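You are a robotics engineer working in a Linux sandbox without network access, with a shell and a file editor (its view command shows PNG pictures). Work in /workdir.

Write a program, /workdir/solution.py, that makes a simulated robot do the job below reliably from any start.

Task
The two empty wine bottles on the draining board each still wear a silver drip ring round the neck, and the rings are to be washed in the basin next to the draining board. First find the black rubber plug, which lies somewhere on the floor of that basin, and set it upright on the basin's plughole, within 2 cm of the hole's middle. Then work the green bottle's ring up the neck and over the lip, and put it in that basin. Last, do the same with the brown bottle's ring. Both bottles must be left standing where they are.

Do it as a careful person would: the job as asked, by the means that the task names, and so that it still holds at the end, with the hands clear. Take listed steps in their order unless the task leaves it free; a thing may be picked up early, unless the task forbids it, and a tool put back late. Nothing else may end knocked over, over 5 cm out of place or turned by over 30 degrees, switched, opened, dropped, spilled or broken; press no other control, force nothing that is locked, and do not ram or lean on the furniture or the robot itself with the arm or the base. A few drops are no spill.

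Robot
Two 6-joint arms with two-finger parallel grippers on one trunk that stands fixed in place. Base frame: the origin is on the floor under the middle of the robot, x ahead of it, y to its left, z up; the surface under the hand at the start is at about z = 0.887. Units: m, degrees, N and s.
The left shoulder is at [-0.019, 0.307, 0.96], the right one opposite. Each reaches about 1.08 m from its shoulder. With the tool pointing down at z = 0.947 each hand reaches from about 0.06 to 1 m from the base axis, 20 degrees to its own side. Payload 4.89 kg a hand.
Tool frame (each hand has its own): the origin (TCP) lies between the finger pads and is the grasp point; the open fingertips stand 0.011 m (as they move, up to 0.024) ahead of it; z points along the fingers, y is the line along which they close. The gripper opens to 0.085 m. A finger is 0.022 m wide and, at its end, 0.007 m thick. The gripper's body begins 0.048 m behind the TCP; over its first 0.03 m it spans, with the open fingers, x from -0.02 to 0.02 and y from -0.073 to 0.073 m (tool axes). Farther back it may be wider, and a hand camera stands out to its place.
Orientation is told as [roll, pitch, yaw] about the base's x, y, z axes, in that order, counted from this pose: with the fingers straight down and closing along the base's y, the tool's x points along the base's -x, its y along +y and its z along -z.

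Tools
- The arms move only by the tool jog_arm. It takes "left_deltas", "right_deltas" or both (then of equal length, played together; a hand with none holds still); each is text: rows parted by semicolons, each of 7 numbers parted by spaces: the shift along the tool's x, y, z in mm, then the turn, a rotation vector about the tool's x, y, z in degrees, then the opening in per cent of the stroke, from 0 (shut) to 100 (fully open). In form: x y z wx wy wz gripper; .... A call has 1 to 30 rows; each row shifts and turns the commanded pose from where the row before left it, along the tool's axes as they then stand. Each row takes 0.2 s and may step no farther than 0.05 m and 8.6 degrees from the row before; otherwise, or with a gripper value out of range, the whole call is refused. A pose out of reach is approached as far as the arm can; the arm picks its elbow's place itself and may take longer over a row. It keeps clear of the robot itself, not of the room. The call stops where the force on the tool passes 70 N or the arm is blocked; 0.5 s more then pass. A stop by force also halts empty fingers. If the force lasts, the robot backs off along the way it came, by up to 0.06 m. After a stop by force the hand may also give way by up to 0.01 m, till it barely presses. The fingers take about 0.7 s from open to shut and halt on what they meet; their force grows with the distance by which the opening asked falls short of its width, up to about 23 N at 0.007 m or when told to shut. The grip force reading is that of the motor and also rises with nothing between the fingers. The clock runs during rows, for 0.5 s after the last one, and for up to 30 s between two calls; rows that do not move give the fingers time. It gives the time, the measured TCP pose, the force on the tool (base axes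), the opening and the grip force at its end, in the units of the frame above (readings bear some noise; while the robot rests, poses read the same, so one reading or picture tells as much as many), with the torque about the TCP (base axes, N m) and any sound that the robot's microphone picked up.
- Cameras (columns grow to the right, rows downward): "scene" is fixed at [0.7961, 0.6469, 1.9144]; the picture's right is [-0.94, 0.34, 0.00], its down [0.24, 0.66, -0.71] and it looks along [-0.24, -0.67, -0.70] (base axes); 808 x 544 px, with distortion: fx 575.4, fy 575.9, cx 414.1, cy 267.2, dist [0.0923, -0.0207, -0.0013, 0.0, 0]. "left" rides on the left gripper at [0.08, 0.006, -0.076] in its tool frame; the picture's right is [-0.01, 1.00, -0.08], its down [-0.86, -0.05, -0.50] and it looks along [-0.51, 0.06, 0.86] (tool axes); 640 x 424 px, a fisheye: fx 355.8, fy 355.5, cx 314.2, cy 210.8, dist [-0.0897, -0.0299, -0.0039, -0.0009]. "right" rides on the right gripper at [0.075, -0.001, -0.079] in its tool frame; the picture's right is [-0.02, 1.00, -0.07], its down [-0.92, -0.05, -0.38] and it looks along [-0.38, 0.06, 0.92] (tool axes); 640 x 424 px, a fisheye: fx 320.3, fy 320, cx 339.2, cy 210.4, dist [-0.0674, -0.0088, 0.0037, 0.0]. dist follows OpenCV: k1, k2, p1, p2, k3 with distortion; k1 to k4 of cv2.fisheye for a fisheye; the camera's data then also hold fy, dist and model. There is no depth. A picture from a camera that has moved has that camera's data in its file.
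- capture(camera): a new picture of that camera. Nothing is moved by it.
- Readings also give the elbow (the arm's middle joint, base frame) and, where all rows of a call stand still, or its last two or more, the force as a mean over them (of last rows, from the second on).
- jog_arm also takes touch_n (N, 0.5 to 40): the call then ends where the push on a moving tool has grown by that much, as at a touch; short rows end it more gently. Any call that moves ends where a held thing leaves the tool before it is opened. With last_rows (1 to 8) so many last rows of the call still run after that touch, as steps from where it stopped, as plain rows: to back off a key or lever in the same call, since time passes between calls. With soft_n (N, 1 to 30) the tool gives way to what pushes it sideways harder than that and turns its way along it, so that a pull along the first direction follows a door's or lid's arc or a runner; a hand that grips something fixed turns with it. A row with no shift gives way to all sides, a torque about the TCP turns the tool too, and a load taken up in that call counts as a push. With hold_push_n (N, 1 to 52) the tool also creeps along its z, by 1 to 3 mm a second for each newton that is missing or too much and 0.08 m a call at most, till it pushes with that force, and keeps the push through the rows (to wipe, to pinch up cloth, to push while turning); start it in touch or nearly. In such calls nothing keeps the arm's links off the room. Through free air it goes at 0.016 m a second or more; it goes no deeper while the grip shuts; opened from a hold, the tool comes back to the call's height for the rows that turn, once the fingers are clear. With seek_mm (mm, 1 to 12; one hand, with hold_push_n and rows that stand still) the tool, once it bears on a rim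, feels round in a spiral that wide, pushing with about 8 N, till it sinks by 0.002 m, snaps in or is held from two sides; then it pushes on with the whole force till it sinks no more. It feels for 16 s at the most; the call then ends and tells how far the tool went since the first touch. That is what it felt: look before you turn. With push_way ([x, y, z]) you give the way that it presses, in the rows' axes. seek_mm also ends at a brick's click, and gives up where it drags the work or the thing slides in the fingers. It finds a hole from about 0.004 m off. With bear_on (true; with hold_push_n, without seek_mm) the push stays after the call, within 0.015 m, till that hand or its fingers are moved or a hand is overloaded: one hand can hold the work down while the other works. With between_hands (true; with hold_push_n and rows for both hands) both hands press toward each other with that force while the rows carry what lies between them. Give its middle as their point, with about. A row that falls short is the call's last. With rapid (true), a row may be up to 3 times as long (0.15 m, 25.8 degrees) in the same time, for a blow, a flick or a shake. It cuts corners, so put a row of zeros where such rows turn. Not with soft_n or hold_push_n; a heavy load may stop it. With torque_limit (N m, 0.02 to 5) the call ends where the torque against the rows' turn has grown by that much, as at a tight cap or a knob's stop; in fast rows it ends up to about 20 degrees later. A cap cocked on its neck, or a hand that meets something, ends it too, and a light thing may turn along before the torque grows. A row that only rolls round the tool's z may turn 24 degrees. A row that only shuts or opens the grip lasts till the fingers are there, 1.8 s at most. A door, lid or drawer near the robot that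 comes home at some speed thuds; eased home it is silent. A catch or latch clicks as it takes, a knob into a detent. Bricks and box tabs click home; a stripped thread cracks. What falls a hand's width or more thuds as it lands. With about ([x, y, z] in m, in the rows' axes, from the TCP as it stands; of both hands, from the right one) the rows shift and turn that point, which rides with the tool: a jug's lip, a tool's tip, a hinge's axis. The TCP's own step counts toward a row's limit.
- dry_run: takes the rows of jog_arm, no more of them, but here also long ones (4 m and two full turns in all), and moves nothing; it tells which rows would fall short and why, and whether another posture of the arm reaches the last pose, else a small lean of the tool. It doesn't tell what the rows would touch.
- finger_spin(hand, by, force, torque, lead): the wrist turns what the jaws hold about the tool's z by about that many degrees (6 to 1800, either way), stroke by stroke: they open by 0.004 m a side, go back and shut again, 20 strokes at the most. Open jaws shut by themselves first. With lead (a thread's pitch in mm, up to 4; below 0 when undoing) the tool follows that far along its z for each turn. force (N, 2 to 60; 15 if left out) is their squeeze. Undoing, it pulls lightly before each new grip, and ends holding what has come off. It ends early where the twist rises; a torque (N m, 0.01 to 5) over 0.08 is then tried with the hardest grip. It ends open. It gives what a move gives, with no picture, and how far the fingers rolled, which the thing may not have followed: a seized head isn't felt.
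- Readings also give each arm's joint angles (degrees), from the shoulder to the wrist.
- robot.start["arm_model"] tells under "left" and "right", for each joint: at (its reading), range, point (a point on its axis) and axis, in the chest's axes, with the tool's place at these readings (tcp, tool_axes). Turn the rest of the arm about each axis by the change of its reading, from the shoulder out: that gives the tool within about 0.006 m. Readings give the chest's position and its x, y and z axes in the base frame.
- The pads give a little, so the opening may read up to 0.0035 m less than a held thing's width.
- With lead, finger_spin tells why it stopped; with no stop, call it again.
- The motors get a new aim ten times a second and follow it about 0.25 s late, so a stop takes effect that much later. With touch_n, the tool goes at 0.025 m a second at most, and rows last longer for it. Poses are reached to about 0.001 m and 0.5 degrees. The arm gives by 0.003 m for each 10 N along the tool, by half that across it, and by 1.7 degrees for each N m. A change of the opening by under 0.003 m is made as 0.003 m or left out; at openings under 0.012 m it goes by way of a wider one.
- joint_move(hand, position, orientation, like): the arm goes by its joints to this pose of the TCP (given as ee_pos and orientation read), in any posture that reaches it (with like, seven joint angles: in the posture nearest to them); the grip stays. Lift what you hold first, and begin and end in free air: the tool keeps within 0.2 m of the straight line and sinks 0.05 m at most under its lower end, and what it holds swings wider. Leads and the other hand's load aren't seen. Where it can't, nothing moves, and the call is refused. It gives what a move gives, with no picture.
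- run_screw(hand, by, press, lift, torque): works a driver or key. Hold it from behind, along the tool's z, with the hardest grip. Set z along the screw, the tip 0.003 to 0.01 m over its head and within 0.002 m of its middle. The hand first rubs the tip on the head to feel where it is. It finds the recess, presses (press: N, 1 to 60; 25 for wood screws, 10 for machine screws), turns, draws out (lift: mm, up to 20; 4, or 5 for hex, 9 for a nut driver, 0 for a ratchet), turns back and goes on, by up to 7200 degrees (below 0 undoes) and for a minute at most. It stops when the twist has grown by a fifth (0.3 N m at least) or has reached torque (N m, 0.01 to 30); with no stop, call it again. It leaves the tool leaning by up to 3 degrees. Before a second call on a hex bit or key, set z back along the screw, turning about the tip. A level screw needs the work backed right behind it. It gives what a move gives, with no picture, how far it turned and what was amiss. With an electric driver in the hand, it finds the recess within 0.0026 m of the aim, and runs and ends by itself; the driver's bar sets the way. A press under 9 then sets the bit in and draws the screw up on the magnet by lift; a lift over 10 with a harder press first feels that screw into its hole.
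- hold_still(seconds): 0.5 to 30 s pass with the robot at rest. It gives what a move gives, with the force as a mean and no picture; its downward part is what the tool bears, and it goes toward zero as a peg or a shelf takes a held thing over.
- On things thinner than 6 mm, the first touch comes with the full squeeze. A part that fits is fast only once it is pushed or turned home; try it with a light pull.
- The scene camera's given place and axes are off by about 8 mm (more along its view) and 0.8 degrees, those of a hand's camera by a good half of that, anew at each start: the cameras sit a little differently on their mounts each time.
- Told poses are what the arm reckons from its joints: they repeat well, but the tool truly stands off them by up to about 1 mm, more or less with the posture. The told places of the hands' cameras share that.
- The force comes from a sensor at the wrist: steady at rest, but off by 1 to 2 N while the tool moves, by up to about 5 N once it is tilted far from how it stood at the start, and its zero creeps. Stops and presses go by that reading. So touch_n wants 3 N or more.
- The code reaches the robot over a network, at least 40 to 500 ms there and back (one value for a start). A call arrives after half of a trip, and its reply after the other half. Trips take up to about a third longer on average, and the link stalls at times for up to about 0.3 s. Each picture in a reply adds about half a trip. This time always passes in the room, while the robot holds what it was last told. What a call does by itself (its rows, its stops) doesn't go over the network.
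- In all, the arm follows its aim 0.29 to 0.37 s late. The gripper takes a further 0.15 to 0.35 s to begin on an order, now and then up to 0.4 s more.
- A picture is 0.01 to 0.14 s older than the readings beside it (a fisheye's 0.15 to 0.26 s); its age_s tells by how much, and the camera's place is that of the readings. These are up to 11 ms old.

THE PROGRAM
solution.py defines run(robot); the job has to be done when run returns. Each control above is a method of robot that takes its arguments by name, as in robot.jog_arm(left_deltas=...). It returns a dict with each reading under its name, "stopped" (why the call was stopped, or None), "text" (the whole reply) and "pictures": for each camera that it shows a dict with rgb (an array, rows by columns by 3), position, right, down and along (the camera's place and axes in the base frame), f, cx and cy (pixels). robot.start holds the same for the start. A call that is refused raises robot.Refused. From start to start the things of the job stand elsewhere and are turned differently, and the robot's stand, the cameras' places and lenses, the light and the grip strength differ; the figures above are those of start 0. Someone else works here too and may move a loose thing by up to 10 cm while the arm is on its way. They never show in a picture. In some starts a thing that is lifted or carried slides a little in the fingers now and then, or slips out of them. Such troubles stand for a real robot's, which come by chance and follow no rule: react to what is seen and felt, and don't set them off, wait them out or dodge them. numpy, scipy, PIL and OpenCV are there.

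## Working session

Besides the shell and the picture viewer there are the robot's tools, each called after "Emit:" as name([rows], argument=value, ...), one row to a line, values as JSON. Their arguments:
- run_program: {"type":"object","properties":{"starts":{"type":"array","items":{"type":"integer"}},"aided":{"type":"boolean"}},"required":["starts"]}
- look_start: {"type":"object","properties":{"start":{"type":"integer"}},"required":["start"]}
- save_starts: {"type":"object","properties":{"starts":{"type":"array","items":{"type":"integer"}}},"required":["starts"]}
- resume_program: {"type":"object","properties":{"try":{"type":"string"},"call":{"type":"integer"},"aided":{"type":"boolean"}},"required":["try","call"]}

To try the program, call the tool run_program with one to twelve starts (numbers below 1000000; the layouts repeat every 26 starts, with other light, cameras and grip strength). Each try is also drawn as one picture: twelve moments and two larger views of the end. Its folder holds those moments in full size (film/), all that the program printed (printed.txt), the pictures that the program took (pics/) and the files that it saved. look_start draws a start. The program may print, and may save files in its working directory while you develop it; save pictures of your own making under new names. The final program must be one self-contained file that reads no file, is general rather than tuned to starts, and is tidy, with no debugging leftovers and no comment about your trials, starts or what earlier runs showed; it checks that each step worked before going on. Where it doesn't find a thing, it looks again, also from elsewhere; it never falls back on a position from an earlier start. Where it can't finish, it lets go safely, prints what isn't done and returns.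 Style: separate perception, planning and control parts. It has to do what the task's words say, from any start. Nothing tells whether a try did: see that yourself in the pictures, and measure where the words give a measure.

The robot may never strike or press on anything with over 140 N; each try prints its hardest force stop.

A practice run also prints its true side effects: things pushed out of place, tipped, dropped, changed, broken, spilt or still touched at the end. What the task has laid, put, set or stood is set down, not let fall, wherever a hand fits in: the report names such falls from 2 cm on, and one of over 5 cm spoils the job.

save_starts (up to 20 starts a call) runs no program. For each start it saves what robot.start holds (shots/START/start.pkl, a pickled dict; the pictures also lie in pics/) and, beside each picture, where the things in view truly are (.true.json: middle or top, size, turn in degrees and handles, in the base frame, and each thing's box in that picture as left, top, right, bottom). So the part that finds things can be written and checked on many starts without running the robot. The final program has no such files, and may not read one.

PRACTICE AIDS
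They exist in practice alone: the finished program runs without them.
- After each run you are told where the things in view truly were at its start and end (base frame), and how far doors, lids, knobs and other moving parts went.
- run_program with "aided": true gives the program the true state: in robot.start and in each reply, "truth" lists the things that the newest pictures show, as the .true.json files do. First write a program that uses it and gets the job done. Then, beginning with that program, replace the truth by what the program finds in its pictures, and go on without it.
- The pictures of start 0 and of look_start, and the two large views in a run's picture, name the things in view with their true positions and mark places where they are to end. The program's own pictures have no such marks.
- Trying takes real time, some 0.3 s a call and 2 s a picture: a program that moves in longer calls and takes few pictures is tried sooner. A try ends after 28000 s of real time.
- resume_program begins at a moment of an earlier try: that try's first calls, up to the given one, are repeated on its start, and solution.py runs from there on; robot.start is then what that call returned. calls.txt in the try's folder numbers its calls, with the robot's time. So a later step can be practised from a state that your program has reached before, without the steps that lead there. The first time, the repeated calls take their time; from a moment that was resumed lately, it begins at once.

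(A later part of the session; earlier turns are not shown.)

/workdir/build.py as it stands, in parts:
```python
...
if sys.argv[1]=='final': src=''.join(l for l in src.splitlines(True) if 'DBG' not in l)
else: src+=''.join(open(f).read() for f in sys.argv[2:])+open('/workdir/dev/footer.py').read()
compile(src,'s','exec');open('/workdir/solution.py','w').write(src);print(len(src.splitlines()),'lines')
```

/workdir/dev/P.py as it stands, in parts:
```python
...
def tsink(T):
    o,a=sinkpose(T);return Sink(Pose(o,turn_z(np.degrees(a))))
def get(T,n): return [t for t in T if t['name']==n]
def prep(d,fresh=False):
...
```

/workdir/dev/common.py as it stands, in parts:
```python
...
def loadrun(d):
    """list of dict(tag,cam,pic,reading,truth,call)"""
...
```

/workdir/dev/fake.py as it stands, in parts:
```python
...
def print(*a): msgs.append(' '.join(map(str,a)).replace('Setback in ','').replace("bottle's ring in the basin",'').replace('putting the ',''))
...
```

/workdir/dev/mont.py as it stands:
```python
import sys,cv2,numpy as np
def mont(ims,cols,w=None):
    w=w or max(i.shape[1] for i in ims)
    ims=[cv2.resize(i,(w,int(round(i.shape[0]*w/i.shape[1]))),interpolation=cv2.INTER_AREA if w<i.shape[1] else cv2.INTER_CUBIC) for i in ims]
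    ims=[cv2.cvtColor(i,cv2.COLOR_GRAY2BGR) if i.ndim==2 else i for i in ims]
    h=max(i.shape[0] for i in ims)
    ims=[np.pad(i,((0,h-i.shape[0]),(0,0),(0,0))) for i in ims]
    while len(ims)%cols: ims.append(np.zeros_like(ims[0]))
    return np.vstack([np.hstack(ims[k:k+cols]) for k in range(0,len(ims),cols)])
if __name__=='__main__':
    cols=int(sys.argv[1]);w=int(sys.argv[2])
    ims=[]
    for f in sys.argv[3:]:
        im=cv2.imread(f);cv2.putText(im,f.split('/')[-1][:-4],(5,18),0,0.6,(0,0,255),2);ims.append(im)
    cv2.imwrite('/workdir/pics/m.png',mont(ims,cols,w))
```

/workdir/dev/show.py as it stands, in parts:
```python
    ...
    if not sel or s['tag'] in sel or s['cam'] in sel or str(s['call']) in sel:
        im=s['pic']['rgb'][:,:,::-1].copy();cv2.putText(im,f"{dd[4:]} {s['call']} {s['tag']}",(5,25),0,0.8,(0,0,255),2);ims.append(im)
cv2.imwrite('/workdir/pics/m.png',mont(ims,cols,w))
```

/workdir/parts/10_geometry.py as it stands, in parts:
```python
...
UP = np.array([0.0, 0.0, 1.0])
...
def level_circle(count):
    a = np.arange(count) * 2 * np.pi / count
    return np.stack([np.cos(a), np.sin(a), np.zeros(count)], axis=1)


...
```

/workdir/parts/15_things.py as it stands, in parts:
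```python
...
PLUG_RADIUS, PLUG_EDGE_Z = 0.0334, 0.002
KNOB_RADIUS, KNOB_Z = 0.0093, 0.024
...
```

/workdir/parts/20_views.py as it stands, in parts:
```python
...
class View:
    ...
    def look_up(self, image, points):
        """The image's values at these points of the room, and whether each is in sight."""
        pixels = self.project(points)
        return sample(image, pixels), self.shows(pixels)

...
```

```bash
cd /workdir && cat parts/10_geometry.py parts/15_things.py parts/20_views.py parts/30_sink.py
```

```text
"""Plug the basin, then take the drip rings off the green and the brown bottle and put them in it.

Parts: geometry, perception (pictures -> places), planning (places -> clear arm paths),
control (paths -> robot calls) and the job. Units: metres, newtons, degrees; base frame.
"""
from dataclasses import dataclass, replace
from functools import partial
from itertools import product

import cv2
import numpy as np
from scipy import ndimage
from scipy.optimize import least_squares
from scipy.spatial.transform import Rotation

# ======================================================================== geometry

UP = np.array([0.0, 0.0, 1.0])
TOOL_DOWN = np.diag([-1.0, 1.0, -1.0])


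def unit(v):
    return v / (np.linalg.norm(v, axis=-1, keepdims=True) + 1e-12)


def dot(a, b):
    return np.sum(a * b, axis=-1)


def flat_distance(a, b):
    return float(np.hypot(a[0] - b[0], a[1] - b[1]))


def bearing(origin, target):
    return float(np.degrees(np.arctan2(target[1] - origin[1], target[0] - origin[0])))


def heading(yaw):
    return np.array([np.cos(np.radians(yaw)), np.sin(np.radians(yaw)), 0.0])


def turn_z(yaw):
    c, s, _ = heading(yaw)
    return np.array([[c, -s, 0.0], [s, c, 0.0], [0.0, 0.0, 1.0]])


def tool_axes(yaw, tilt):
    """Fingers that close level and lean from straight down by `tilt` toward `yaw`."""
    c, s, _ = heading(tilt)
    return turn_z(yaw) @ np.array([[c, 0.0, -s], [0.0, 1.0, 0.0], [s, 0.0, c]]) @ TOOL_DOWN


def level_circle(count):
    a = np.arange(count) * 2 * np.pi / count
    return np.stack([np.cos(a), np.sin(a), np.zeros(count)], axis=1)


@dataclass
class Pose:
    """A place and axes (the columns of R)."""
    p: np.ndarray
    R: np.ndarray

    def shifted(self, by):
        return Pose(self.p + by, self.R)

    def raised(self, by):
        return self.shifted(UP * by)

    def at_height(self, z):
        return self.raised(z - self.p[2])

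    def backed(self, by):
        return self.shifted(-by * self.R[:, 2])

    def to_base(self, points):
        return np.asarray(points) @ self.R.T + self.p

    def to_local(self, points):
        return (np.asarray(points) - self.p) @ self.R

    def turn_to(self, other):
        """Rotation vector (degrees, own axes) that leads to the other's axes."""
        return Rotation.from_matrix(self.R.T @ other.R).as_rotvec(degrees=True)

    def steps_to(self, other, step, turn):
        """Evenly spaced poses on the straight way to `other`, the last being `other`."""
        w = self.turn_to(other)
        n = int(max(np.linalg.norm(other.p - self.p) / step, np.linalg.norm(w) / turn)) + 1
        share = np.arange(1, n + 1) / n
        turns = Rotation.from_rotvec(np.outer(share, w), degrees=True).as_matrix()
        return [Pose(self.p + s * (other.p - self.p), self.R @ t) for s, t in zip(share, turns)]


# ========================================================================== things
# The sink's frame: origin in the middle of the basin at the height of its rim, x toward the
# wall, y away from the draining board. Sizes here are first guesses that perception refines.

COUNTER_Z = 0.887
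BASIN_HALF = np.array([0.2204, 0.198])
BASIN_CORNER = 0.06
BASIN_DEPTH = 0.2405
NEXT_BASIN_Y = 0.44
COUNTER_LOW, COUNTER_HIGH = np.array([-0.305, -0.69]), np.array([0.35, 0.72])
PLUG_RADIUS, PLUG_EDGE_Z = 0.0334, 0.002
KNOB_RADIUS, KNOB_Z = 0.0093, 0.024
STRAINER_RADIUS, STRAINER_Z = 0.0372, 0.007
RING_RADIUS, RING_HEIGHT = 0.0233, 0.030


@dataclass
class Sink:
    frame: Pose

    @property
    def rim_z(self):
        return self.frame.p[2]

    @property
    def floor_z(self):
        return self.rim_z - BASIN_DEPTH

    @property
    def hole(self):
        return self.frame.p - UP * BASIN_DEPTH

    @property
    def yaw(self):
        return bearing((0, 0), self.frame.R[:, 0])

    def inset(self, points):
        """How far inside the basin's outline the points lie, seen from above."""
        d = np.abs(self.frame.to_local(points)[..., :2]) - (BASIN_HALF - BASIN_CORNER)
        return BASIN_CORNER - np.linalg.norm(np.maximum(d, 0), axis=-1) - np.minimum(d.max(axis=-1), 0)


@dataclass
class Bottle:
    colour: str
    foot: np.ndarray
    height: float = 0.292
    radius: float = 0.0375
    neck_radius: float = 0.0135
    ring_level: float = 0.8

    def radius_at(self, z):
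        return np.interp(z / self.height, (0.57, 0.775), (self.radius, self.neck_radius))

    @property
    def lip_radius(self):
        return 1.13 * self.neck_radius

    @property
    def top(self):
        return self.foot + UP * self.height

    @property
    def ring(self):
        return self.foot + UP * self.ring_level * self.height


@dataclass
class Ring:
    """A ring off its bottle, standing (axis up) or lying (axis level)."""
    middle: np.ndarray
    axis: np.ndarray


# ====================================================================== perception

class View:
    """A picture with its lens and its place; `mount` corrects the told place (mm, degrees)."""

    def __init__(self, picture, mount=None):
        axes = np.column_stack([picture["right"], picture["down"], picture["along"]])
        self.told = Pose(np.array(picture["position"], float), Rotation.from_matrix(axes).as_matrix())
        self.pose = self.told if mount is None else self.mounted(mount)
        self.focal = np.array([picture["f"], picture.get("fy", picture["f"])])
        self.middle = np.array([picture["cx"], picture["cy"]])
        self.fisheye = picture.get("model") == "fisheye"
        self.dist = np.append(picture.get("dist", []), np.zeros(5))[:5]
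        self.rgb = cv2.GaussianBlur(np.asarray(picture["rgb"], np.float32), (0, 0), 0.7)
        self.grey = self.rgb.mean(axis=2)
        self.shade = np.log(self.grey + 10.0)
        self.visible = self._lens_circle()

    def _lens_circle(self):
        labels, _ = ndimage.label(cv2.GaussianBlur(self.grey, (0, 0), 1.5) < 7)
        corners = labels[[0, 0, -1, -1], [0, -1, 0, -1]]
        outside = np.isin(labels, corners[corners > 0]).astype(np.uint8)
        return 1 - cv2.dilate(outside, np.ones((9, 9), np.uint8))

    def mounted(self, mount):
        turn = Rotation.from_rotvec(mount[3:], degrees=True).as_matrix()
        return Pose(self.told.to_base(mount[:3] / 1000), self.told.R @ turn)

    def project(self, points, pose=None):
        c = (pose or self.pose).to_local(points)
        k = self.dist
        if self.fisheye:
            r = np.hypot(c[..., 0], c[..., 1]) + 1e-12
            t = np.minimum(np.arctan2(r, c[..., 2]), 1.25)
            s = t * t
            bent = t * (1 + s * (k[0] + s * (k[1] + s * (k[2] + s * k[3]))))
            plane = c[..., :2] * (np.where(t < 1.25, bent, 3.0) / r)[..., None]
        else:
            plane = np.clip(c[..., :2] / np.maximum(c[..., 2:], 1e-6), -1.4, 1.4)
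            x, y, s = plane[..., 0], plane[..., 1], dot(plane, plane)
            skew = np.stack([2 * k[2] * x * y + k[3] * (s + 2 * x * x),
                             2 * k[3] * x * y + k[2] * (s + 2 * y * y)], axis=-1)
            plane = plane * (1 + s * (k[0] + s * (k[1] + s * k[4])))[..., None] + skew
        return plane * self.focal + self.middle

    def shows(self, pixels):
        height, width = self.grey.shape
        u, v = np.round(pixels[..., 0]).astype(int), np.round(pixels[..., 1]).astype(int)
        inside = (u >= 1) & (u < width - 1) & (v >= 1) & (v < height - 1)
        return inside & (self.visible[np.clip(v, 0, height - 1), np.clip(u, 0, width - 1)] > 0)

    def look_up(self, image, points):
        """The image's values at these points of the room, and whether each is in sight."""
        pixels = self.project(points)
        return sample(image, pixels), self.shows(pixels)

    def hide(self, corners):
        """Leave out the part of the picture that a convex thing with these corners covers."""
        ahead = corners[unit(self.pose.to_local(corners))[:, 2] > 0.33]
        if len(ahead) >= 3:
            hull = cv2.convexHull(np.round(self.project(ahead)).astype(np.int32))
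            cv2.fillConvexPoly(self.visible, hull, 0)


def sample(image, pixels):
    flat = pixels.reshape(-1, 2).astype(np.float32)
    grid = np.pad(flat, ((0, -len(flat) % 256), (0, 0))).reshape(-1, 256, 2)
    values = cv2.remap(image, grid, None, cv2.INTER_LINEAR, borderMode=cv2.BORDER_REPLICATE)
    return values.reshape(-1, *image.shape[2:])[:len(flat)].reshape(pixels.shape[:-1] + image.shape[2:])


@dataclass
class Curve:
    """Where a model expects an edge; `rise` is the step's sign toward its right side (0: either)."""
    view: View
    image: np.ndarray
    pixels: np.ndarray
    rise: float

    def normals(self):
        along = unit(np.gradient(self.pixels, axis=0))
        return np.stack([-along[:, 1], along[:, 0]], axis=1)

    def nearest_edges(self, reach):
        """For each point: the edge found across the curve, the normal, and the edge's weight."""
        normals = self.normals()
        offsets = np.arange(-reach - 1, reach + 1.01, 0.5)
        values = sample(self.image, self.pixels[:, None] + offsets[:, None] * normals[:, None])
        slope, offsets = values[:, 2:] - values[:, :-2], offsets[1:-1]
        if slope.ndim == 3:
            slope = np.linalg.norm(slope, axis=2)
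        slope = slope * self.rise if self.rise else np.abs(slope)
        best = np.argmax(slope * np.exp(-0.4 * (offsets / reach) ** 2), axis=1)
        inner = np.clip(best, 1, len(offsets) - 2)
        before, peak, after = (slope[np.arange(len(best)), inner + d] for d in (-1, 0, 1))
        between = np.clip(0.5 * (after - before) / np.maximum(2 * peak - before - after, 1e-9), -2, 2)
        edges = self.pixels + (offsets[inner] + 0.5 * between)[:, None] * normals
        weight = np.clip(peak / max(0.6 * np.percentile(peak, 75), 1e-6), 0, 1)
        return edges, normals, weight * (best == inner) * self.view.shows(edges)


def fit_outline(outline, guess, spread, reaches, start=None, slack=1.0):
    """Move a model's parameters till its curves lie on edges.

    Returns the parameters and, for each curve, the share of its points within `slack` pixels of an edge.
    """
    guess, spread = np.asarray(guess, float), np.asarray(spread, float)
    x = np.zeros(len(guess)) if start is None else (start - guess) / spread

    def gaps(x, edges, normals):
        return dot(np.concatenate([c.pixels for c in outline(guess + x * spread)]) - edges, normals)

    def cost(x, edges, normals, weight, softness):
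        gap = gaps(x, edges, normals)
        return np.append(weight * gap / (1 + (gap / softness) ** 2) ** 0.4, 0.7 * x)

    for reach in reaches:
        found = [curve.nearest_edges(reach) for curve in outline(guess + x * spread)]
        edges, normals, weight = (np.concatenate(part) for part in zip(*found))
        x = least_squares(cost, x, args=(edges, normals, weight, 0.3 * reach), method="lm", ftol=1e-4,
                          max_nfev=15 * (len(x) + 1)).x
    met = (np.abs(gaps(x, edges, normals)) < slack) & (weight > 0.25)
    shares = [part.mean() for part in np.split(met, np.cumsum([len(f[0]) for f in found])[:-1])]
    return guess + x * spread, np.array(shares)


def level_grid(middle, half, cell):
    """Points of a level square round `middle`; rows run along x, columns along y."""
    steps = np.arange(-half, half + cell / 2, cell)
    return middle + np.stack(np.meshgrid(steps, steps, [0.0], indexing="ij"), axis=-1)[:, :, 0]


def edge_field(view, grid, faint):
    """The way in which it gets brighter at each grid point; short where the step is faint."""
    shade, seen = view.look_up(view.shade, grid)
    slope = np.stack(np.gradient(cv2.GaussianBlur(shade, (0, 0), 1.0)), axis=-1)
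    seen = ndimage.binary_erosion(seen, iterations=2)
    return slope * (seen / (np.linalg.norm(slope, axis=-1) + faint))[..., None]


def outline_map(edges, offsets, normals):
    """How well an outline (offsets in cells) round each grid point is darker inside: -1 to 1."""
    cells = np.round(offsets[:, :2]).astype(int)
    half = np.abs(cells).max()
    kernel = np.zeros((2 * half + 1, 2 * half + 1, 2))
    np.add.at(kernel, tuple((cells + half).T), normals[:, :2] / len(cells))
    return sum(cv2.filter2D(edges[..., k], -1, kernel[..., k], borderType=cv2.BORDER_CONSTANT) for k in (0, 1))


def peak(score, grid):
    best = np.unravel_index(np.argmax(score), score.shape)
    return float(score[best]), grid[best].copy()


# ---- the hand's own fingers, which tell how its camera really sits

def fingertip_z(width):
    return np.sqrt(0.0559 ** 2 - (width / 2 - 0.0064) ** 2) - 0.0304


def finger_edges(width):
    """Straight edges of the fingertips in the tool frame, each with the sign of its step."""
    tip = fingertip_z(width)
    for side in (-1, 1):
        pad, inner, outer = side * (width / 2 + np.array([0.00015, 0.0017, 0.0069]))
        yield np.linspace((0.01125, inner, tip - 0.005), (0.01125, inner, tip - 0.035), 20), -side
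        yield np.linspace((0.01125, outer, tip - 0.015), (0.01125, outer, tip - 0.031), 12), side
        yield np.linspace((0.01125, inner, tip - 0.0374), (0.01125, outer, tip - 0.0374), 8)[1:-1], -side
        yield np.linspace((0.01125, inner, tip - 0.003), (0.01125, outer, tip - 0.003), 8)[1:-1], 0
        yield np.linspace((0.007, pad, tip), (-0.007, pad, tip), 12), side
        yield np.linspace((-0.0106, pad, tip - 0.005), (-0.0106, pad, tip - 0.034), 14), side


def fit_mount(view, tool, width):
    """The correction of a hand camera's told place that puts the fingers where it shows them."""
    spread = np.array([3.0, 3.0, 8.0, 0.3, 0.3, 0.3])
    edges = [(tool.to_base(points), rise) for points, rise in finger_edges(width)]

    def outline(mount):
        pose = view.mounted(mount)
        return [Curve(view, view.grey, view.project(points, pose), rise) for points, rise in edges]

    def contrast(curve):
        right, left = (sample(view.shade, curve.pixels + d * curve.normals() + shifts[:, None]) for d in (3, -3))
        return np.clip(curve.rise * (right - left), -0.4, 0.4).sum(axis=1)

    def misfit(mount):
        return np.append((np.concatenate([c.pixels for c in outline(mount)]) - matched) / 10, mount / spread)

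    shifts = np.array(list(product(range(-44, 45, 2), repeat=2)), float)
    told = outline(np.zeros(6))
    matched = np.concatenate([np.concatenate([c.pixels for c in finger]) + shifts[sum(map(contrast, finger)).argmax()]
                              for finger in (told[:6], told[6:])])
    fits = [fit_outline(outline, np.zeros(6), spread, (7, 4, 2.5, 2), start)
            for start in (least_squares(misfit, np.zeros(6)).x, np.zeros(6))]
    mount, shares = max(fits, key=lambda fit: fit[1].mean())
    return mount, float(shares.mean())


def hide_fingers(view, tool, width):
    tip, half = fingertip_z(width), width / 2
    for side in (-1, 1):
        for ys, zs, x in (((half - 0.001, half + 0.012), (tip - 0.04, tip + 0.001), 0.0125),
                          ((half - 0.003, half + 0.03), (tip - 0.055, tip - 0.03), 0.02),
                          ((0.008, 0.075), (-0.06, tip - 0.045), 0.02)):
            view.hide(tool.to_base(list(product((-x, x), side * np.array(ys), zs))))


class HandCamera:
    """Makes views of a hand's pictures; it learns its mount from the open fingers in them."""

    def __init__(self):
        self.mount, self.sureness, self.fits_left, self.in_tool = np.zeros(6), 0.5, 5, None

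    def view(self, picture, tool, width):
        if self.sureness < 0.85 and self.fits_left and width > 0.08:
            self.fits_left -= 1
            mount, sureness = fit_mount(View(picture), tool, width)
            if sureness > self.sureness:
                self.mount, self.sureness = mount, sureness
        view = View(picture, self.mount)
        hide_fingers(view, tool, width)
        self.in_tool = Pose(tool.to_local(view.pose.p), tool.R.T @ view.pose.R)
        return view


# ---- the basin, its plughole and the plug

def basin_rim():
    """Points of the rim in the sink's frame, anticlockwise from above, and their outward normals."""
    ways = level_circle(24)
    corners = np.sign(ways + 1e-6 * np.roll(ways, 1, axis=0)), np.sign(ways + 1e-6 * np.roll(ways, -1, axis=0))
    points, normals = [], []
    for way, first, last in zip(ways, *corners):
        middles = np.linspace(first, last, 1 if np.array_equal(first, last) else 24)
        points += list(middles * np.append(BASIN_HALF - BASIN_CORNER, 0) + BASIN_CORNER * way)
        normals += [way] * len(middles)
    return np.array(points), np.array(normals)


def find_sink(views):
    """The twin basins anywhere before the robot, roughly; or None."""
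    cell = 0.008
    grid = level_grid(np.array([0.7, 0.1, COUNTER_Z]), 1.0, cell)
    edges = sum(cv2.GaussianBlur(edge_field(view, grid, 0.08), (0, 0), 0.8) for view in views) / len(views)
    points, normals = basin_rim()
    points, normals = np.vstack([points, points + (0, NEXT_BASIN_Y, 0)]), np.vstack([normals, normals])
    score, middle, yaw = max(((*peak(outline_map(edges, points @ turn_z(-yaw) / cell, normals @ turn_z(-yaw)), grid),
                               yaw) for yaw in np.arange(-30, 31, 1.5)), key=lambda found: found[0])
    DBG['sink'] = score
    return Sink(Pose(middle, turn_z(yaw))) if score > 0.12 else None


def fit_sink(views, sink):
    """The basin's place from its rim and its strainer in hand views; or None."""
    rim, strainer = basin_rim()[0] - 0.0015 * UP, STRAINER_RADIUS * level_circle(40) + (0.002 - BASIN_DEPTH) * UP

    def outline(q, parts=(rim, strainer)):
        return [Curve(view, view.grey, view.project(Pose(q[:3], turn_z(q[3])).to_base(points)), 1)
                for points in parts for view in views]

    guess, spread = [*sink.frame.p[:2], COUNTER_Z, sink.yaw], [0.03, 0.03, 0.01, 3]
    rough, _ = fit_outline(lambda q: outline(q, [rim]), guess, spread, (16, 9, 5))
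    q, shares = fit_outline(outline, guess, spread, (5, 4), rough)
    return Sink(Pose(q[:3], turn_z(q[3]))) if shares[:len(views)].max() > 0.35 else None
```

```bash
cd /workdir/dev && cat > /tmp/s.py <<'E'
import sys; sys.path.insert(0,'/workdir/dev')
from common import *
from mont import mont
ims=[]
for dd,calls in (('007_start0',(15,18)),('007_start4',(23,26)),('007_start11',(21,24)),('007_start15',(13,16)),('007_start5',(13,16)),('007_start2',(21,24))):
  for s in loadrun(dd):
    if s['call'] in calls:
        im=s['pic']['rgb'][:,:,::-1].copy();cv2.putText(im,f"{dd[4:]} {s['call']} {s['tag']}",(5,25),0,0.8,(0,0,255),2);ims.append(im)
cv2.imwrite('/workdir/pics/m.png',mont(ims,4,480))
E
python /tmp/s.py
```

```text
(no output)
```

View /workdir/pics/m.png

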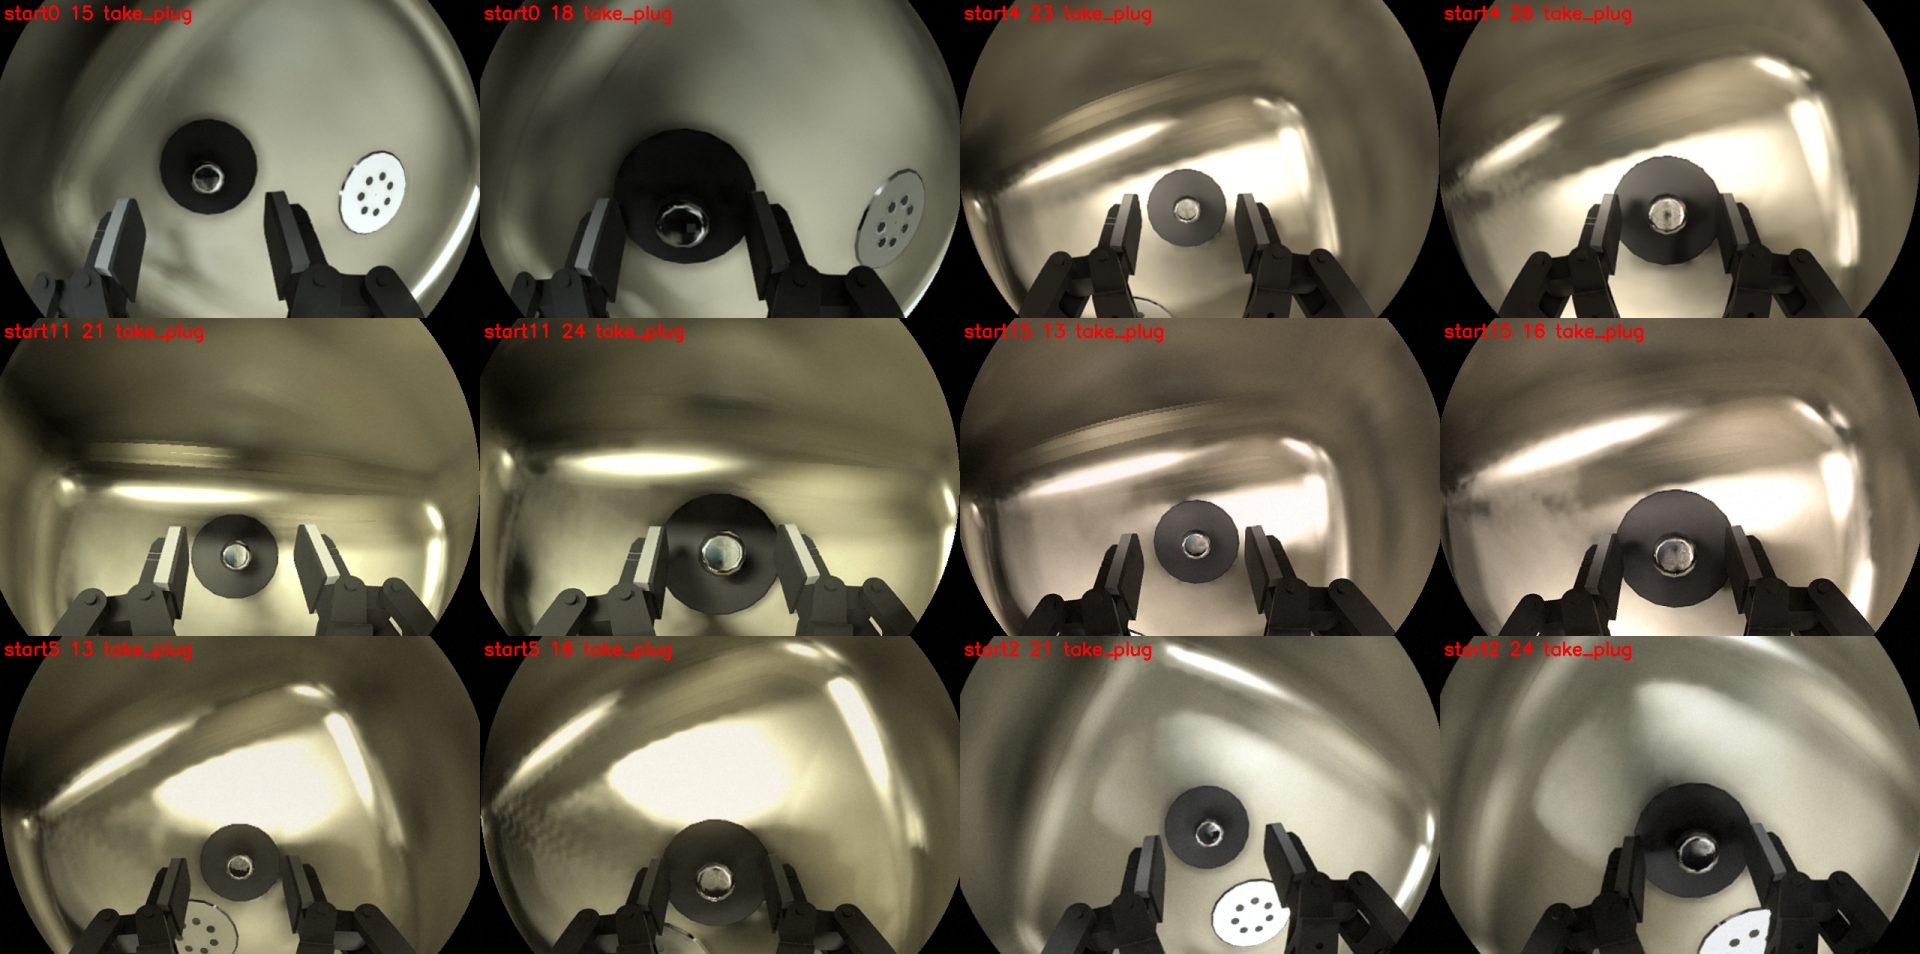

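```bash
cd /workdir/dev && cat t_plug.py; cat > /tmp/s.py <<'E'
import sys; sys.path.insert(0,'/workdir/dev')
from P import *
np.set_printoptions(precision=2)
for d in ['007_start0','007_start4','007_start11','007_start15','007_start5','007_start2']:
    S,M=prep(d);sink=tsink(S[0]['truth']);n=0
    for s in S:
        if s['tag']!='take_plug': continue
        n+=1
        if n>4: break
        view=s['view'];t=[t for t in s['truth'] if 'plug' in t['name'] and 'hole' not in t['name']]
        if not t: print(d,s['call'],'no truth');continue
        t=t[0];c=t.get('centre',t.get('top'));feet=np.array([[c[0],c[1],sink.floor_z]])
        def circles(z, radii):
            return view.look_up(view.shade, feet[:, None, None] + z * UP + np.multiply.outer(radii, level_circle(42)))
        knob, _ = circles(KNOB_Z, np.array([0.6, 0.7, 0.8, 0.9, 1.0, 1.35]) * KNOB_RADIUS)
        disc, seen = circles(2 * PLUG_EDGE_Z, np.array([0.5, 0.65, 0.85, 1.4]) * PLUG_RADIUS)
        bright = np.clip((knob[:, :-1].max(axis=1) - knob[:, -1]) / 0.3, 0, 1).mean(axis=1)
        darker = np.mean(np.clip((disc[:, 3] - disc[:, 1:3].max(axis=1)) / 0.2, -1, 1) * seen.all(axis=1), axis=1)
        rough = np.abs(np.roll(disc, 3, axis=2) + np.roll(disc, -3, axis=2) - 2 * disc)[:, :3]
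        print(d,s['call'],bright,darker,seen.all(axis=1).mean().round(2),np.median(rough,axis=2))
E
python /tmp/s.py
```

```text
from P import *
for d in RUNS:
    S,M=prep(d);ts=tsink(S[0]['truth']);t=time.time()
    sink=fit_sink(tags(S,'start','basin','floor',cam=('left',)),find_sink(tags(S,'start')))
    h=fit_hole(tags(S,'floor')[0],sink);out=[None if h is None else 1000*(h-ts.hole)]
    for tg in ('basin','floor','hover','plugged','final'):
        s=[s for s in S if s['tag']==tg][0];p=find_plug(s['view'],sink);tp=get(s['truth'],'sink plug')[0]
        out+=['|',tg[0],'%d/%d'%tuple(100*np.array(DBG['plug'])),None if p is None else 1000*(p[:2]-tp['centre'][:2])]
    print(d[9:],*out,round(time.time()-t,1))
007_start0 15 [1.] [0.93] 0.93 [[0.12 0.05 0.06]]
007_start0 18 [0.85] [0.6] 0.6 [[0.29 0.27 0.24]]
007_start0 28 [1.] [0.93] 0.93 [[0.16 0.04 0.06]]
007_start0 31 [0.91] [0.6] 0.6 [[0.24 0.23 0.18]]
007_start4 15 [0.72] [0.31] 0.31 [[0.62 0.14 0.1 ]]
007_start4 23 [1.] [0.34] 0.55 [[0.05 0.05 0.06]]
007_start4 26 [1.] [0.31] 0.48 [[0.21 0.23 0.27]]
007_start4 36 [1.] [0.34] 0.55 [[0.05 0.05 0.06]]
007_start11 13 [0.89] [0.52] 0.52 [[0.19 0.11 0.17]]
007_start11 21 [0.92] [0.52] 0.52 [[0.16 0.13 0.19]]
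007_start11 24 [0.98] [0.36] 0.36 [[0.37 0.29 0.29]]
007_start11 34 [0.87] [0.48] 0.48 [[0.18 0.13 0.18]]
007_start15 13 [1.] [0.51] 0.62 [[0.04 0.07 0.08]]
007_start15 16 [1.] [0.31] 0.45 [[0.14 0.17 0.26]]
007_start15 26 [1.] [0.5] 0.64 [[0.06 0.07 0.09]]
007_start15 29 [1.] [0.31] 0.48 [[0.18 0.25 0.32]]
007_start5 13 [1.] [0.61] 0.62 [[0.05 0.05 0.06]]
007_start5 16 [1.] [0.45] 0.45 [[0.06 0.1  0.18]]
007_start2 13 [1.] [0.95] 0.95 [[0.09 0.08 0.08]]
007_start2 21 [1.] [0.76] 0.76 [[0.06 0.05 0.05]]
007_start2 24 [0.93] [0.52] 0.52 [[0.37 0.13 0.25]]
007_start2 34 [0.99] [0.79] 0.79 [[0.05 0.05 0.05]]
```

```bash
cd /workdir && cat parts/40_planning.py
```

```text
# ======================================================================== planning

STROKE = 0.085
KNOB_AHEAD, KNOB_OPENING = 0.015, 0.05
RING_AHEAD, RING_OPENING, LOOSE_GRIP_Z = 0.008, 0.068, 0.03
HOVER, OVER_LIP = 0.06, 0.055
LEAST_GAP, FAIR_GAP, AMPLE_GAP = 0.003, 0.015, 0.03


class Arm:
    """Kinematics of one arm, elbow up, and its shape as a set of balls."""

    def __init__(self, model, chest):
        point, axis = chest.to_base(model["point"]), np.array(model["axis"]) @ chest.R.T
        self.side = float(np.sign(axis[0][2]))
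        self.base = point[0]
        self.upper, self.fore = (np.linalg.norm(np.cross(point[b] - point[a], axis[1]))
                                 for a, b in ((1, 3), (3, 4)))
        self.wrist = abs(dot(point[6] - point[5], axis[5]))
        self.hand = abs(dot(chest.to_base(model["tcp"]) - point[5], axis[6]))
        self.upper_offset, self.fore_offset, self.wrist_offset = (
            dot(point[k] - self.base, axis[1]) for k in (1, 4, 5))
        stops = np.delete(np.array(model["range"], float), 2, axis=0)
        self.low = np.maximum(stops[:, 0] + 6, [-70, -45, 14, -25, 30, -180])
        self.high = np.minimum(stops[:, 1] - 6, [70, 110, 145, 205, 150, 180])

    def joints(self, poses):
        """Joint angles for the tool poses; a pose beyond reach gets a straight elbow."""
        p, R = np.array([pose.p for pose in poses]), np.array([pose.R for pose in poses])
        z = R[:, :, 2]
        wrist = p - self.hand * z - self.base
        away = np.maximum(np.hypot(wrist[:, 0], wrist[:, 1]), abs(self.wrist_offset))
        pan = np.arctan2(wrist[:, 1], wrist[:, 0]) - np.arcsin(self.wrist_offset / away)
        out = np.stack([np.cos(pan), np.sin(pan), 0 * pan], axis=1)
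        across = np.cross(UP, out)
        link = unit(np.cross(z, across))
        r, h = dot(wrist - self.wrist * link, out), (wrist - self.wrist * link)[:, 2]
        cosine = (r * r + h * h - self.upper ** 2 - self.fore ** 2) / (2 * self.upper * self.fore)
        elbow = np.arccos(np.clip(cosine, -1, 1))
        lift = np.arctan2(r, h) - np.arctan2(self.fore * np.sin(elbow), self.upper + self.fore * np.cos(elbow))
        pitch = np.arctan2(-link[:, 2], dot(link, out))
        swing = np.arccos(np.clip(self.side * dot(z, across), -1, 1))
        roll = self.side * np.arctan2(dot(R[:, :, 1], link), -dot(R[:, :, 0], link))
        return np.degrees(np.stack([self.side * pan, lift, elbow, lift + elbow - pitch, swing, roll], axis=1))

    def _chain(self, joints):
        """The links as (from, to, radius, number of balls), and the tool's places and axes."""
        pan, lift, bend, nod, swing, roll = np.radians(joints).T[:, :, None]
        out = np.hstack([np.cos(pan), self.side * np.sin(pan), 0 * pan])
        across = np.cross(UP, out)
        elbow = self.base + self.upper * (np.sin(lift) * out + np.cos(lift) * UP)
        end = elbow + self.fore * (np.sin(lift + bend) * out + np.cos(lift + bend) * UP)
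        pitch = lift + bend - nod
        link = np.cos(pitch) * out - np.sin(pitch) * UP
        z = np.sin(swing) * np.cross(across, link) + np.cos(swing) * self.side * across
        x = -np.cos(roll) * link - self.side * np.sin(roll) * np.cross(z, link)
        upper, fore, cap = self.upper_offset * across, self.fore_offset * across, 0.025 * self.side * across
        knuckle = end + self.wrist_offset * across
        wrist = knuckle + self.wrist * link
        tool = wrist + self.hand * z
        links = [(self.base + upper, elbow + upper, 0.07, 7), (elbow + fore, elbow + upper + cap, 0.075, 4),
                 (elbow + fore, end + fore + 0.018 * unit(end - elbow), 0.06, 14),
                 (end + fore - cap, knuckle, 0.05, 7), (knuckle - 0.025 * link, wrist, 0.046, 6),
                 (wrist - 0.025 * z, tool - 0.1 * z, 0.044, 7)]
        return links, tool, np.stack([x, np.cross(z, x), z], axis=2)

    def poses(self, joints):
        return [Pose(p, R) for p, R in zip(*self._chain(joints)[1:])]

    def rods(self, pose):
        """The arm at this tool pose, as an obstacle to the other."""
        links = self._chain(self.joints([pose]))[0]
        return [(a[0], b[0], r) for a, b, r, _ in links] + [(pose.backed(0.02).p, pose.backed(0.08).p, 0.09)]

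    def parked(self):
        side = np.sign(self.base[1])
        return Pose(np.array([0.36, 0.38 * side, 1.33]), tool_axes(0, 20))

    def shape(self, joints, opening, tips=True):
        """Ball middles and radii for each posture, and the gap between the hand and its own arm."""
        links, p, R = self._chain(joints)
        half = opening / 2
        finger = [(0.045, -0.075, 0.025), (0.02 + 0.7 * half, -0.048, 0.022), (half + 0.006, -0.02, 0.013)]
        if tips:
            finger += [(half + 0.003, 0.008, 0.018), (0.0, 0.012, 0.03)]
        hand = np.array([(0.088, 0, -0.092, 0.028), (-0.05, 0, -0.1, 0.028), (0, 0, -0.072, 0.026)]
                        + [(0, side * y, z, r) for side in (-1, 1) for y, z, r in finger])
        in_hand = p[:, None] + np.einsum("nij,kj->nki", R, hand[:, :3])
        middles = np.concatenate([np.linspace(a, b, n, axis=1) for a, b, _, n in links] + [in_hand], axis=1)
        radii = np.concatenate([np.full(n, r) for _, _, r, n in links] + [hand[:, 3]])
        own_gap = np.min([rod_distance(in_hand, a[:, None], b[:, None]) - r - hand[:, 3]
                          for a, b, r, _ in (links[0], links[2])], axis=(0, 2))
        return middles, radii, own_gap


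def rod_distance(points, a, b):
    a, b = np.asarray(a), np.asarray(b)
    t = np.clip(dot(points - a, b - a) / (dot(b - a, b - a) + 1e-12), 0, 1)
    return np.linalg.norm(points - a - t[..., None] * (b - a), axis=-1)


def box_distance(points, low, high):
    d = np.maximum(np.asarray(low) - points, points - np.asarray(high))
    return np.linalg.norm(np.maximum(d, 0), axis=-1) + np.minimum(d.max(axis=-1), 0)


def bottle_rods(bottle, margin=0.003):
    """Body, ring and neck as rods with round ends."""
    return [(bottle.foot, bottle.foot + UP * 0.58 * bottle.height, bottle.radius + margin),
            (bottle.foot, bottle.ring + UP * 0.005, RING_RADIUS + margin),
            (bottle.foot, bottle.top - UP * 0.008, bottle.lip_radius + margin)]


@dataclass
class Room:
    """What an arm has to keep clear of. Boxes are in the sink's frame, rods in the base frame."""
    sink: Sink
    boxes: list
    rods: list

    FITTINGS = (((-0.31, -0.70, -1.0), (-0.28, 0.72, 0.008)),   # raised front edge
                ((0.35, -2.00, -1.0), (1.00, 2.00, 2.0)),       # wall
                ((0.25, 0.07, 0.05), (0.40, 0.32, 0.24)),       # mixer
                ((0.30, 0.07, 0.05), (0.40, 0.32, 0.70)),       # pipes
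                ((0.11, -0.04, 0.57), (0.40, 0.44, 1.30)),      # water heater
                ((0.29, -0.60, 0.48), (0.40, -0.40, 0.75)))     # socket
    SPOUT = ((0.31, 0.193, 0.06), (0.20, 0.155, 0.075), (0.125, 0.128, 0.08), (0.12, 0.128, 0.045))
    STAND = (((-0.03, 0, 0.8), (-0.03, 0, 1.7), 0.06), ((0.03, -0.5, 0.7), (0.03, 0.5, 0.7), 0.14))
    UNSEEN_BOARD = ((-0.29, -0.69, 0.0), (0.35, -0.20, 0.33))

    def distance(self, points):
        local = self.sink.frame.to_local(points)
        z, inset = local[..., 2], self.sink.inset(points)
        counter = np.where(z > 0, np.hypot(np.maximum(inset, 0), z), np.maximum(inset + 0.06 * z, z))
        gaps = [np.where(local[..., 0] < COUNTER_LOW[0], 1.0, counter)]
        gaps += [box_distance(local, *box) for box in (*self.FITTINGS, *self.boxes)]
        gaps += [rod_distance(local, a, b) - 0.018 for a, b in zip(self.SPOUT, self.SPOUT[1:])]
        gaps += [rod_distance(points, a, b) - radius for a, b, radius in (*self.STAND, *self.rods)]
        return np.min(gaps, axis=0)


class Planner:
    """Clear poses and paths for one arm in a room."""

    def __init__(self, arm, room):
        self.arm, self.room = arm, room

    def gaps(self, joints, opening=STROKE, tips=True):
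        """For each posture the least gap to anything; -1 where the joints can't take it."""
        gaps = np.full(len(joints), -1.0)
        within = np.all((joints >= self.arm.low) & (joints <= self.arm.high), axis=1)
        if within.any():
            middles, radii, own_gap = self.arm.shape(joints[within], opening, tips)
            gaps[within] = np.minimum((self.room.distance(middles) - radii).min(axis=1), own_gap + 0.02)
        return gaps

    def pose_gaps(self, poses, shifts=((0, 0, 0),), opening=STROKE, tips=True):
        """For each pose the least gap over all its shifted copies."""
        gaps = np.ones(len(poses))
        for shift in shifts:
            alive = np.flatnonzero(gaps > -0.01)
            if len(alive):
                joints = self.arm.joints([poses[k].shifted(np.asarray(shift)) for k in alive])
                gaps[alive] = np.minimum(gaps[alive], self.gaps(joints, opening, tips))
        return gaps

    def line_gap(self, start, goal, opening=STROKE, tips=True):
        return self.pose_gaps(start.steps_to(goal, 0.012, 4), opening=opening, tips=tips).min()

    def route(self, start, goal, opening):
        """Tool poses along a clear path, with as wide a berth as can be had; or None."""
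        for widening, berth, patience in ((0.12, 0.045, 300), (0.04, 0.03, 600), (0.01, 0.02, 2000)):
            path = self._route(start, goal, opening, widening, berth, patience)
            if path:
                return path
        return None

    def _route(self, start, goal, opening, widening, berth, patience):
        """Straight, else by random trees in joint space; the gap widens from the ends to `berth`."""
        ends = np.clip(self.arm.joints([start, goal]), self.arm.low, self.arm.high)
        end_gaps = self.gaps(ends, opening)
        travel = np.radians([0.75, 0.7, 0.45, 0.25, 0.25, 0.1])

        def way(a, b):
            return np.linalg.norm((a - b) * travel, axis=-1)

        def line(a, b):
            return np.linspace(a, b, int(way(a, b) / 0.015) + 2)

        def clear(joints):
            near_ends = [gap - 0.004 + widening * way(joints, end) for gap, end in zip(end_gaps, ends)]
            return bool(np.all(self.gaps(joints, opening) >= np.minimum(berth, np.minimum(*near_ends))))

        if clear(self.arm.joints(start.steps_to(goal, 0.012, 4))):
            return [goal]
        corners = self._grow_trees(ends, way, lambda a, b: clear(line(a, b)), patience)
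        if corners is None:
            return None
        dense = np.concatenate([line(a, b)[1:] for a, b in zip(corners, corners[1:])])
        return thinned(start, self.arm.poses(dense)[:-1] + [goal])

    def _grow_trees(self, ends, way, joinable, patience):
        if joinable(*ends):
            return list(ends)
        dice = np.random.default_rng(0)
        low = np.maximum(ends.min(axis=0) - [20, 45, 30, 45, 25, 10], self.arm.low)
        high = np.minimum(ends.max(axis=0) + [20, 5, 40, 45, 25, 10], self.arm.high)
        trees = [[[ends[0]]], [[ends[1]]]]
        for turn in range(patience):
            grown, other = trees[turn % 2], trees[1 - turn % 2]
            aim = dice.uniform(low, high)
            branch = min(grown, key=lambda path: way(path[-1], aim))
            tip = branch[-1] + (aim - branch[-1]) * min(1.0, dice.uniform(0.06, 0.3) / way(aim, branch[-1]))
            if not joinable(branch[-1], tip):
                continue
            grown.append(branch + [tip])
            partner = min(other, key=lambda path: way(path[-1], tip))
            if joinable(tip, partner[-1]):
                path = grown[-1] + partner[::-1]
                return self._straightened(path[::-1] if turn % 2 else path, joinable, dice)
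        return None

    @staticmethod
    def _straightened(path, joinable, dice):
        for _ in range(60):
            i, j = sorted(dice.choice(len(path) - 1, 2, replace=False))
            a, b = (path[k] + dice.uniform() * (path[k + 1] - path[k]) for k in (i, j))
            if joinable(a, b):
                path = path[:i + 1] + [a, b] + path[j + 1:]
        return path

    def viewpoint(self, camera, target, distance, yaw, tilt):
        """The clear tool pose nearest to the wish whose camera (a pose in the tool) faces the target."""
        sight = camera.R @ unit(np.array([0.0, -0.05, 1.0]))
        options = sorted(product((0, -15, 15, -30, 30, -50, 50), (0, 8, 16, 24, 34, -8, -16),
                                 (1, 0.9, 1.15, 0.8, 1.35)),
                         key=lambda o: abs(o[0]) / 30 + abs(o[1]) / 10 + abs(o[2] - 1) * 8)
        poses = []
        for turn, lean, scale in options:
            R = tool_axes(yaw + turn, tilt + lean)
            poses.append(Pose(target - R @ (camera.p + sight * distance * scale), R))
        good = np.flatnonzero(self.pose_gaps(poses) > AMPLE_GAP)
        return poses[good[0]] if len(good) else None

    def best_of(self, poses, heights, opening):
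        """The poses, each reached from straight above, as (gap, pose); the best first."""
        gaps = self.pose_gaps(poses, np.outer(heights, UP), opening, tips=False)
        merit = np.minimum(gaps, AMPLE_GAP) - 2e-5 * np.abs(self.arm.joints(poses)[:, 5])
        return [(gaps[k], poses[k]) for k in np.argsort(-merit)]

    def knob_grips(self, plug, tilt):
        poses = [grip_on_knob(plug, tool_axes(yaw, tilt)) for yaw in range(-180, 180, 4)]
        return self.best_of(poses, (0, 0.02, 0.04, HOVER), KNOB_OPENING)

    def plug_move(self, plug, hole):
        """(gap, pick, put): two grips of one tilt, so that the plug stays upright between them."""
        def merit(gap, pick, put):
            return (min(gap, AMPLE_GAP) + 0.012 * -pick.R[2, 2] - 2e-5 * np.linalg.norm(pick.turn_to(put)))

        best = None
        for tilt in range(-10, -47, -4):
            picks, puts = self.knob_grips(plug, tilt), self.knob_grips(hole + UP * STRAINER_Z, tilt)
            pairs = [(min(a[0], b[0]), a[1], b[1]) for a, b in product(picks[:12], puts[:30])]
            for gap, pick, put in sorted(pairs, key=lambda pair: -merit(*pair))[:30:2]:
                if best and merit(gap, pick, put) <= merit(*best):
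                    break
                gap = min(gap, self.line_gap(pick.raised(0.018), put.raised(0.011), 0.02, tips=False))
                if not best or merit(gap, pick, put) > merit(*best):
                    best = gap, pick, put
        return best

    def ring_grip(self, bottle):
        """(gap, yaw, tilt) of a grip from the side that can come in level and lift past the lip."""
        facing = bearing(self.arm.base, bottle.foot)
        options = list(product(facing + np.arange(-80, 81, 10), (45, 50, 55, 60, 66, 72)))
        gaps = []
        for yaw, tilt in options:
            grip = grip_on_ring(bottle, yaw, tilt)
            way = grip.steps_to(stood_off(grip), 0.025, 5) + grip.steps_to(over_lip(grip, bottle), 0.03, 5)
            gaps.append(self.pose_gaps([grip] + way, tips=False).min())
        merit = [min(gap, 0.045) - 5e-4 * tilt - 1e-4 * abs(yaw - facing) for gap, (yaw, tilt) in zip(gaps, options)]
        best = int(np.argmax(merit))
        return gaps[best], *options[best]

    def loose_grip(self, ring):
        """(gap, pose) of a grip from above across a loose ring's outside."""
        standing = ring.axis[2] > 0.5
        spot = ring.middle + UP * (LOOSE_GRIP_Z - RING_AHEAD - (RING_HEIGHT / 2 if standing else RING_RADIUS))
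        yaws = range(0, 360, 15) if standing else bearing((0, 0), ring.axis) + np.arange(0, 360, 90)
        grips = [self.best_of([Pose(spot, tool_axes(yaw, tilt)).backed(RING_AHEAD) for yaw in yaws],
                              (0, 0.03, HOVER), RING_OPENING)[0] for tilt in (0, 12, -12, 24, -24, 35, -35)]
        return max(grips, key=lambda grip: min(grip[0], 0.02))

    def ring_put(self, held, spots):
        """(gap, pose) that sets a ring, which was taken up by the grip `held`, on one of the spots."""
        wished = np.degrees(np.arctan2(-held.R[2, 0], -held.R[2, 2]))
        best, best_merit = (-1.0, None), -np.inf
        for tilt in sorted((-30, -20, -10, 0, 10, 18, 25, 30, 35), key=lambda t: abs(t - wished)):
            bonus = -5e-4 * abs(tilt - wished)
            if AMPLE_GAP + bonus <= best_merit or not spots:
                break
            axes = [tool_axes(yaw, tilt) for yaw in range(-180, 180, 15)]
            poses = [Pose(spot + 0.02 * UP - RING_AHEAD * R[:, 2], R) for spot in spots for R in axes]
            gap, pose = self.best_of(poses, (-0.004, 0.03, HOVER), RING_OPENING)[0]
            merit = min(gap, AMPLE_GAP) + 2 * min(gap - FAIR_GAP, 0) + bonus
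            if merit > best_merit:
                best, best_merit = (gap, pose), merit
        return best


def free_floor(sink, rings):
    """Spots on the basin's floor that are well away from the plug and from these rings."""
    spots = sink.frame.to_base(list(product(np.linspace(-0.135, 0.135, 12), np.linspace(-0.115, 0.115, 11),
                                            [-BASIN_DEPTH])))
    return [spot for spot in spots if flat_distance(spot, sink.hole) > 0.09
            and all(flat_distance(spot, ring.middle) > 0.08 for ring in rings)]


def free_counter(sink, bottles):
    """Spots on the counter beside the basin that are well away from the bottles."""
    spots = sink.frame.to_base([(x, -0.25, 0) for x in np.linspace(-0.2, 0.2, 17)])
    return [spot for spot in spots if all(flat_distance(spot, bottle.foot) > 0.11 for bottle in bottles)]


def grip_on_knob(plug, axes):
    return Pose(plug + UP * KNOB_Z, axes).backed(KNOB_AHEAD)


def grip_on_ring(bottle, yaw, tilt):
    return Pose(bottle.ring + 0.002 * UP, tool_axes(yaw, tilt)).backed(RING_AHEAD)


def stood_off(grip, share=1.0):
    """A pose on the way in to a grip from the side: share 1 is the stand-off, 0 the grip."""
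    return grip.shifted(share * (0.03 * UP - 0.11 * unit(grip.R[:, 2] * (1, 1, 0))))


def over_lip(grip, bottle, by=OVER_LIP):
    """The grip raised till the ring's middle is that far above the bottle's top."""
    return grip.shifted(bottle.top - bottle.ring + by * UP)


def thinned(start, poses):
    """The fewest of these close-set poses that still lie within one row of each other."""
    kept = [start]
    for pose, following in zip(poses, poses[1:]):
        if np.linalg.norm(following.p - kept[-1].p) > 0.04 or np.linalg.norm(kept[-1].turn_to(following)) > 8:
            kept.append(pose)
    return kept[1:] + [poses[-1]]
```

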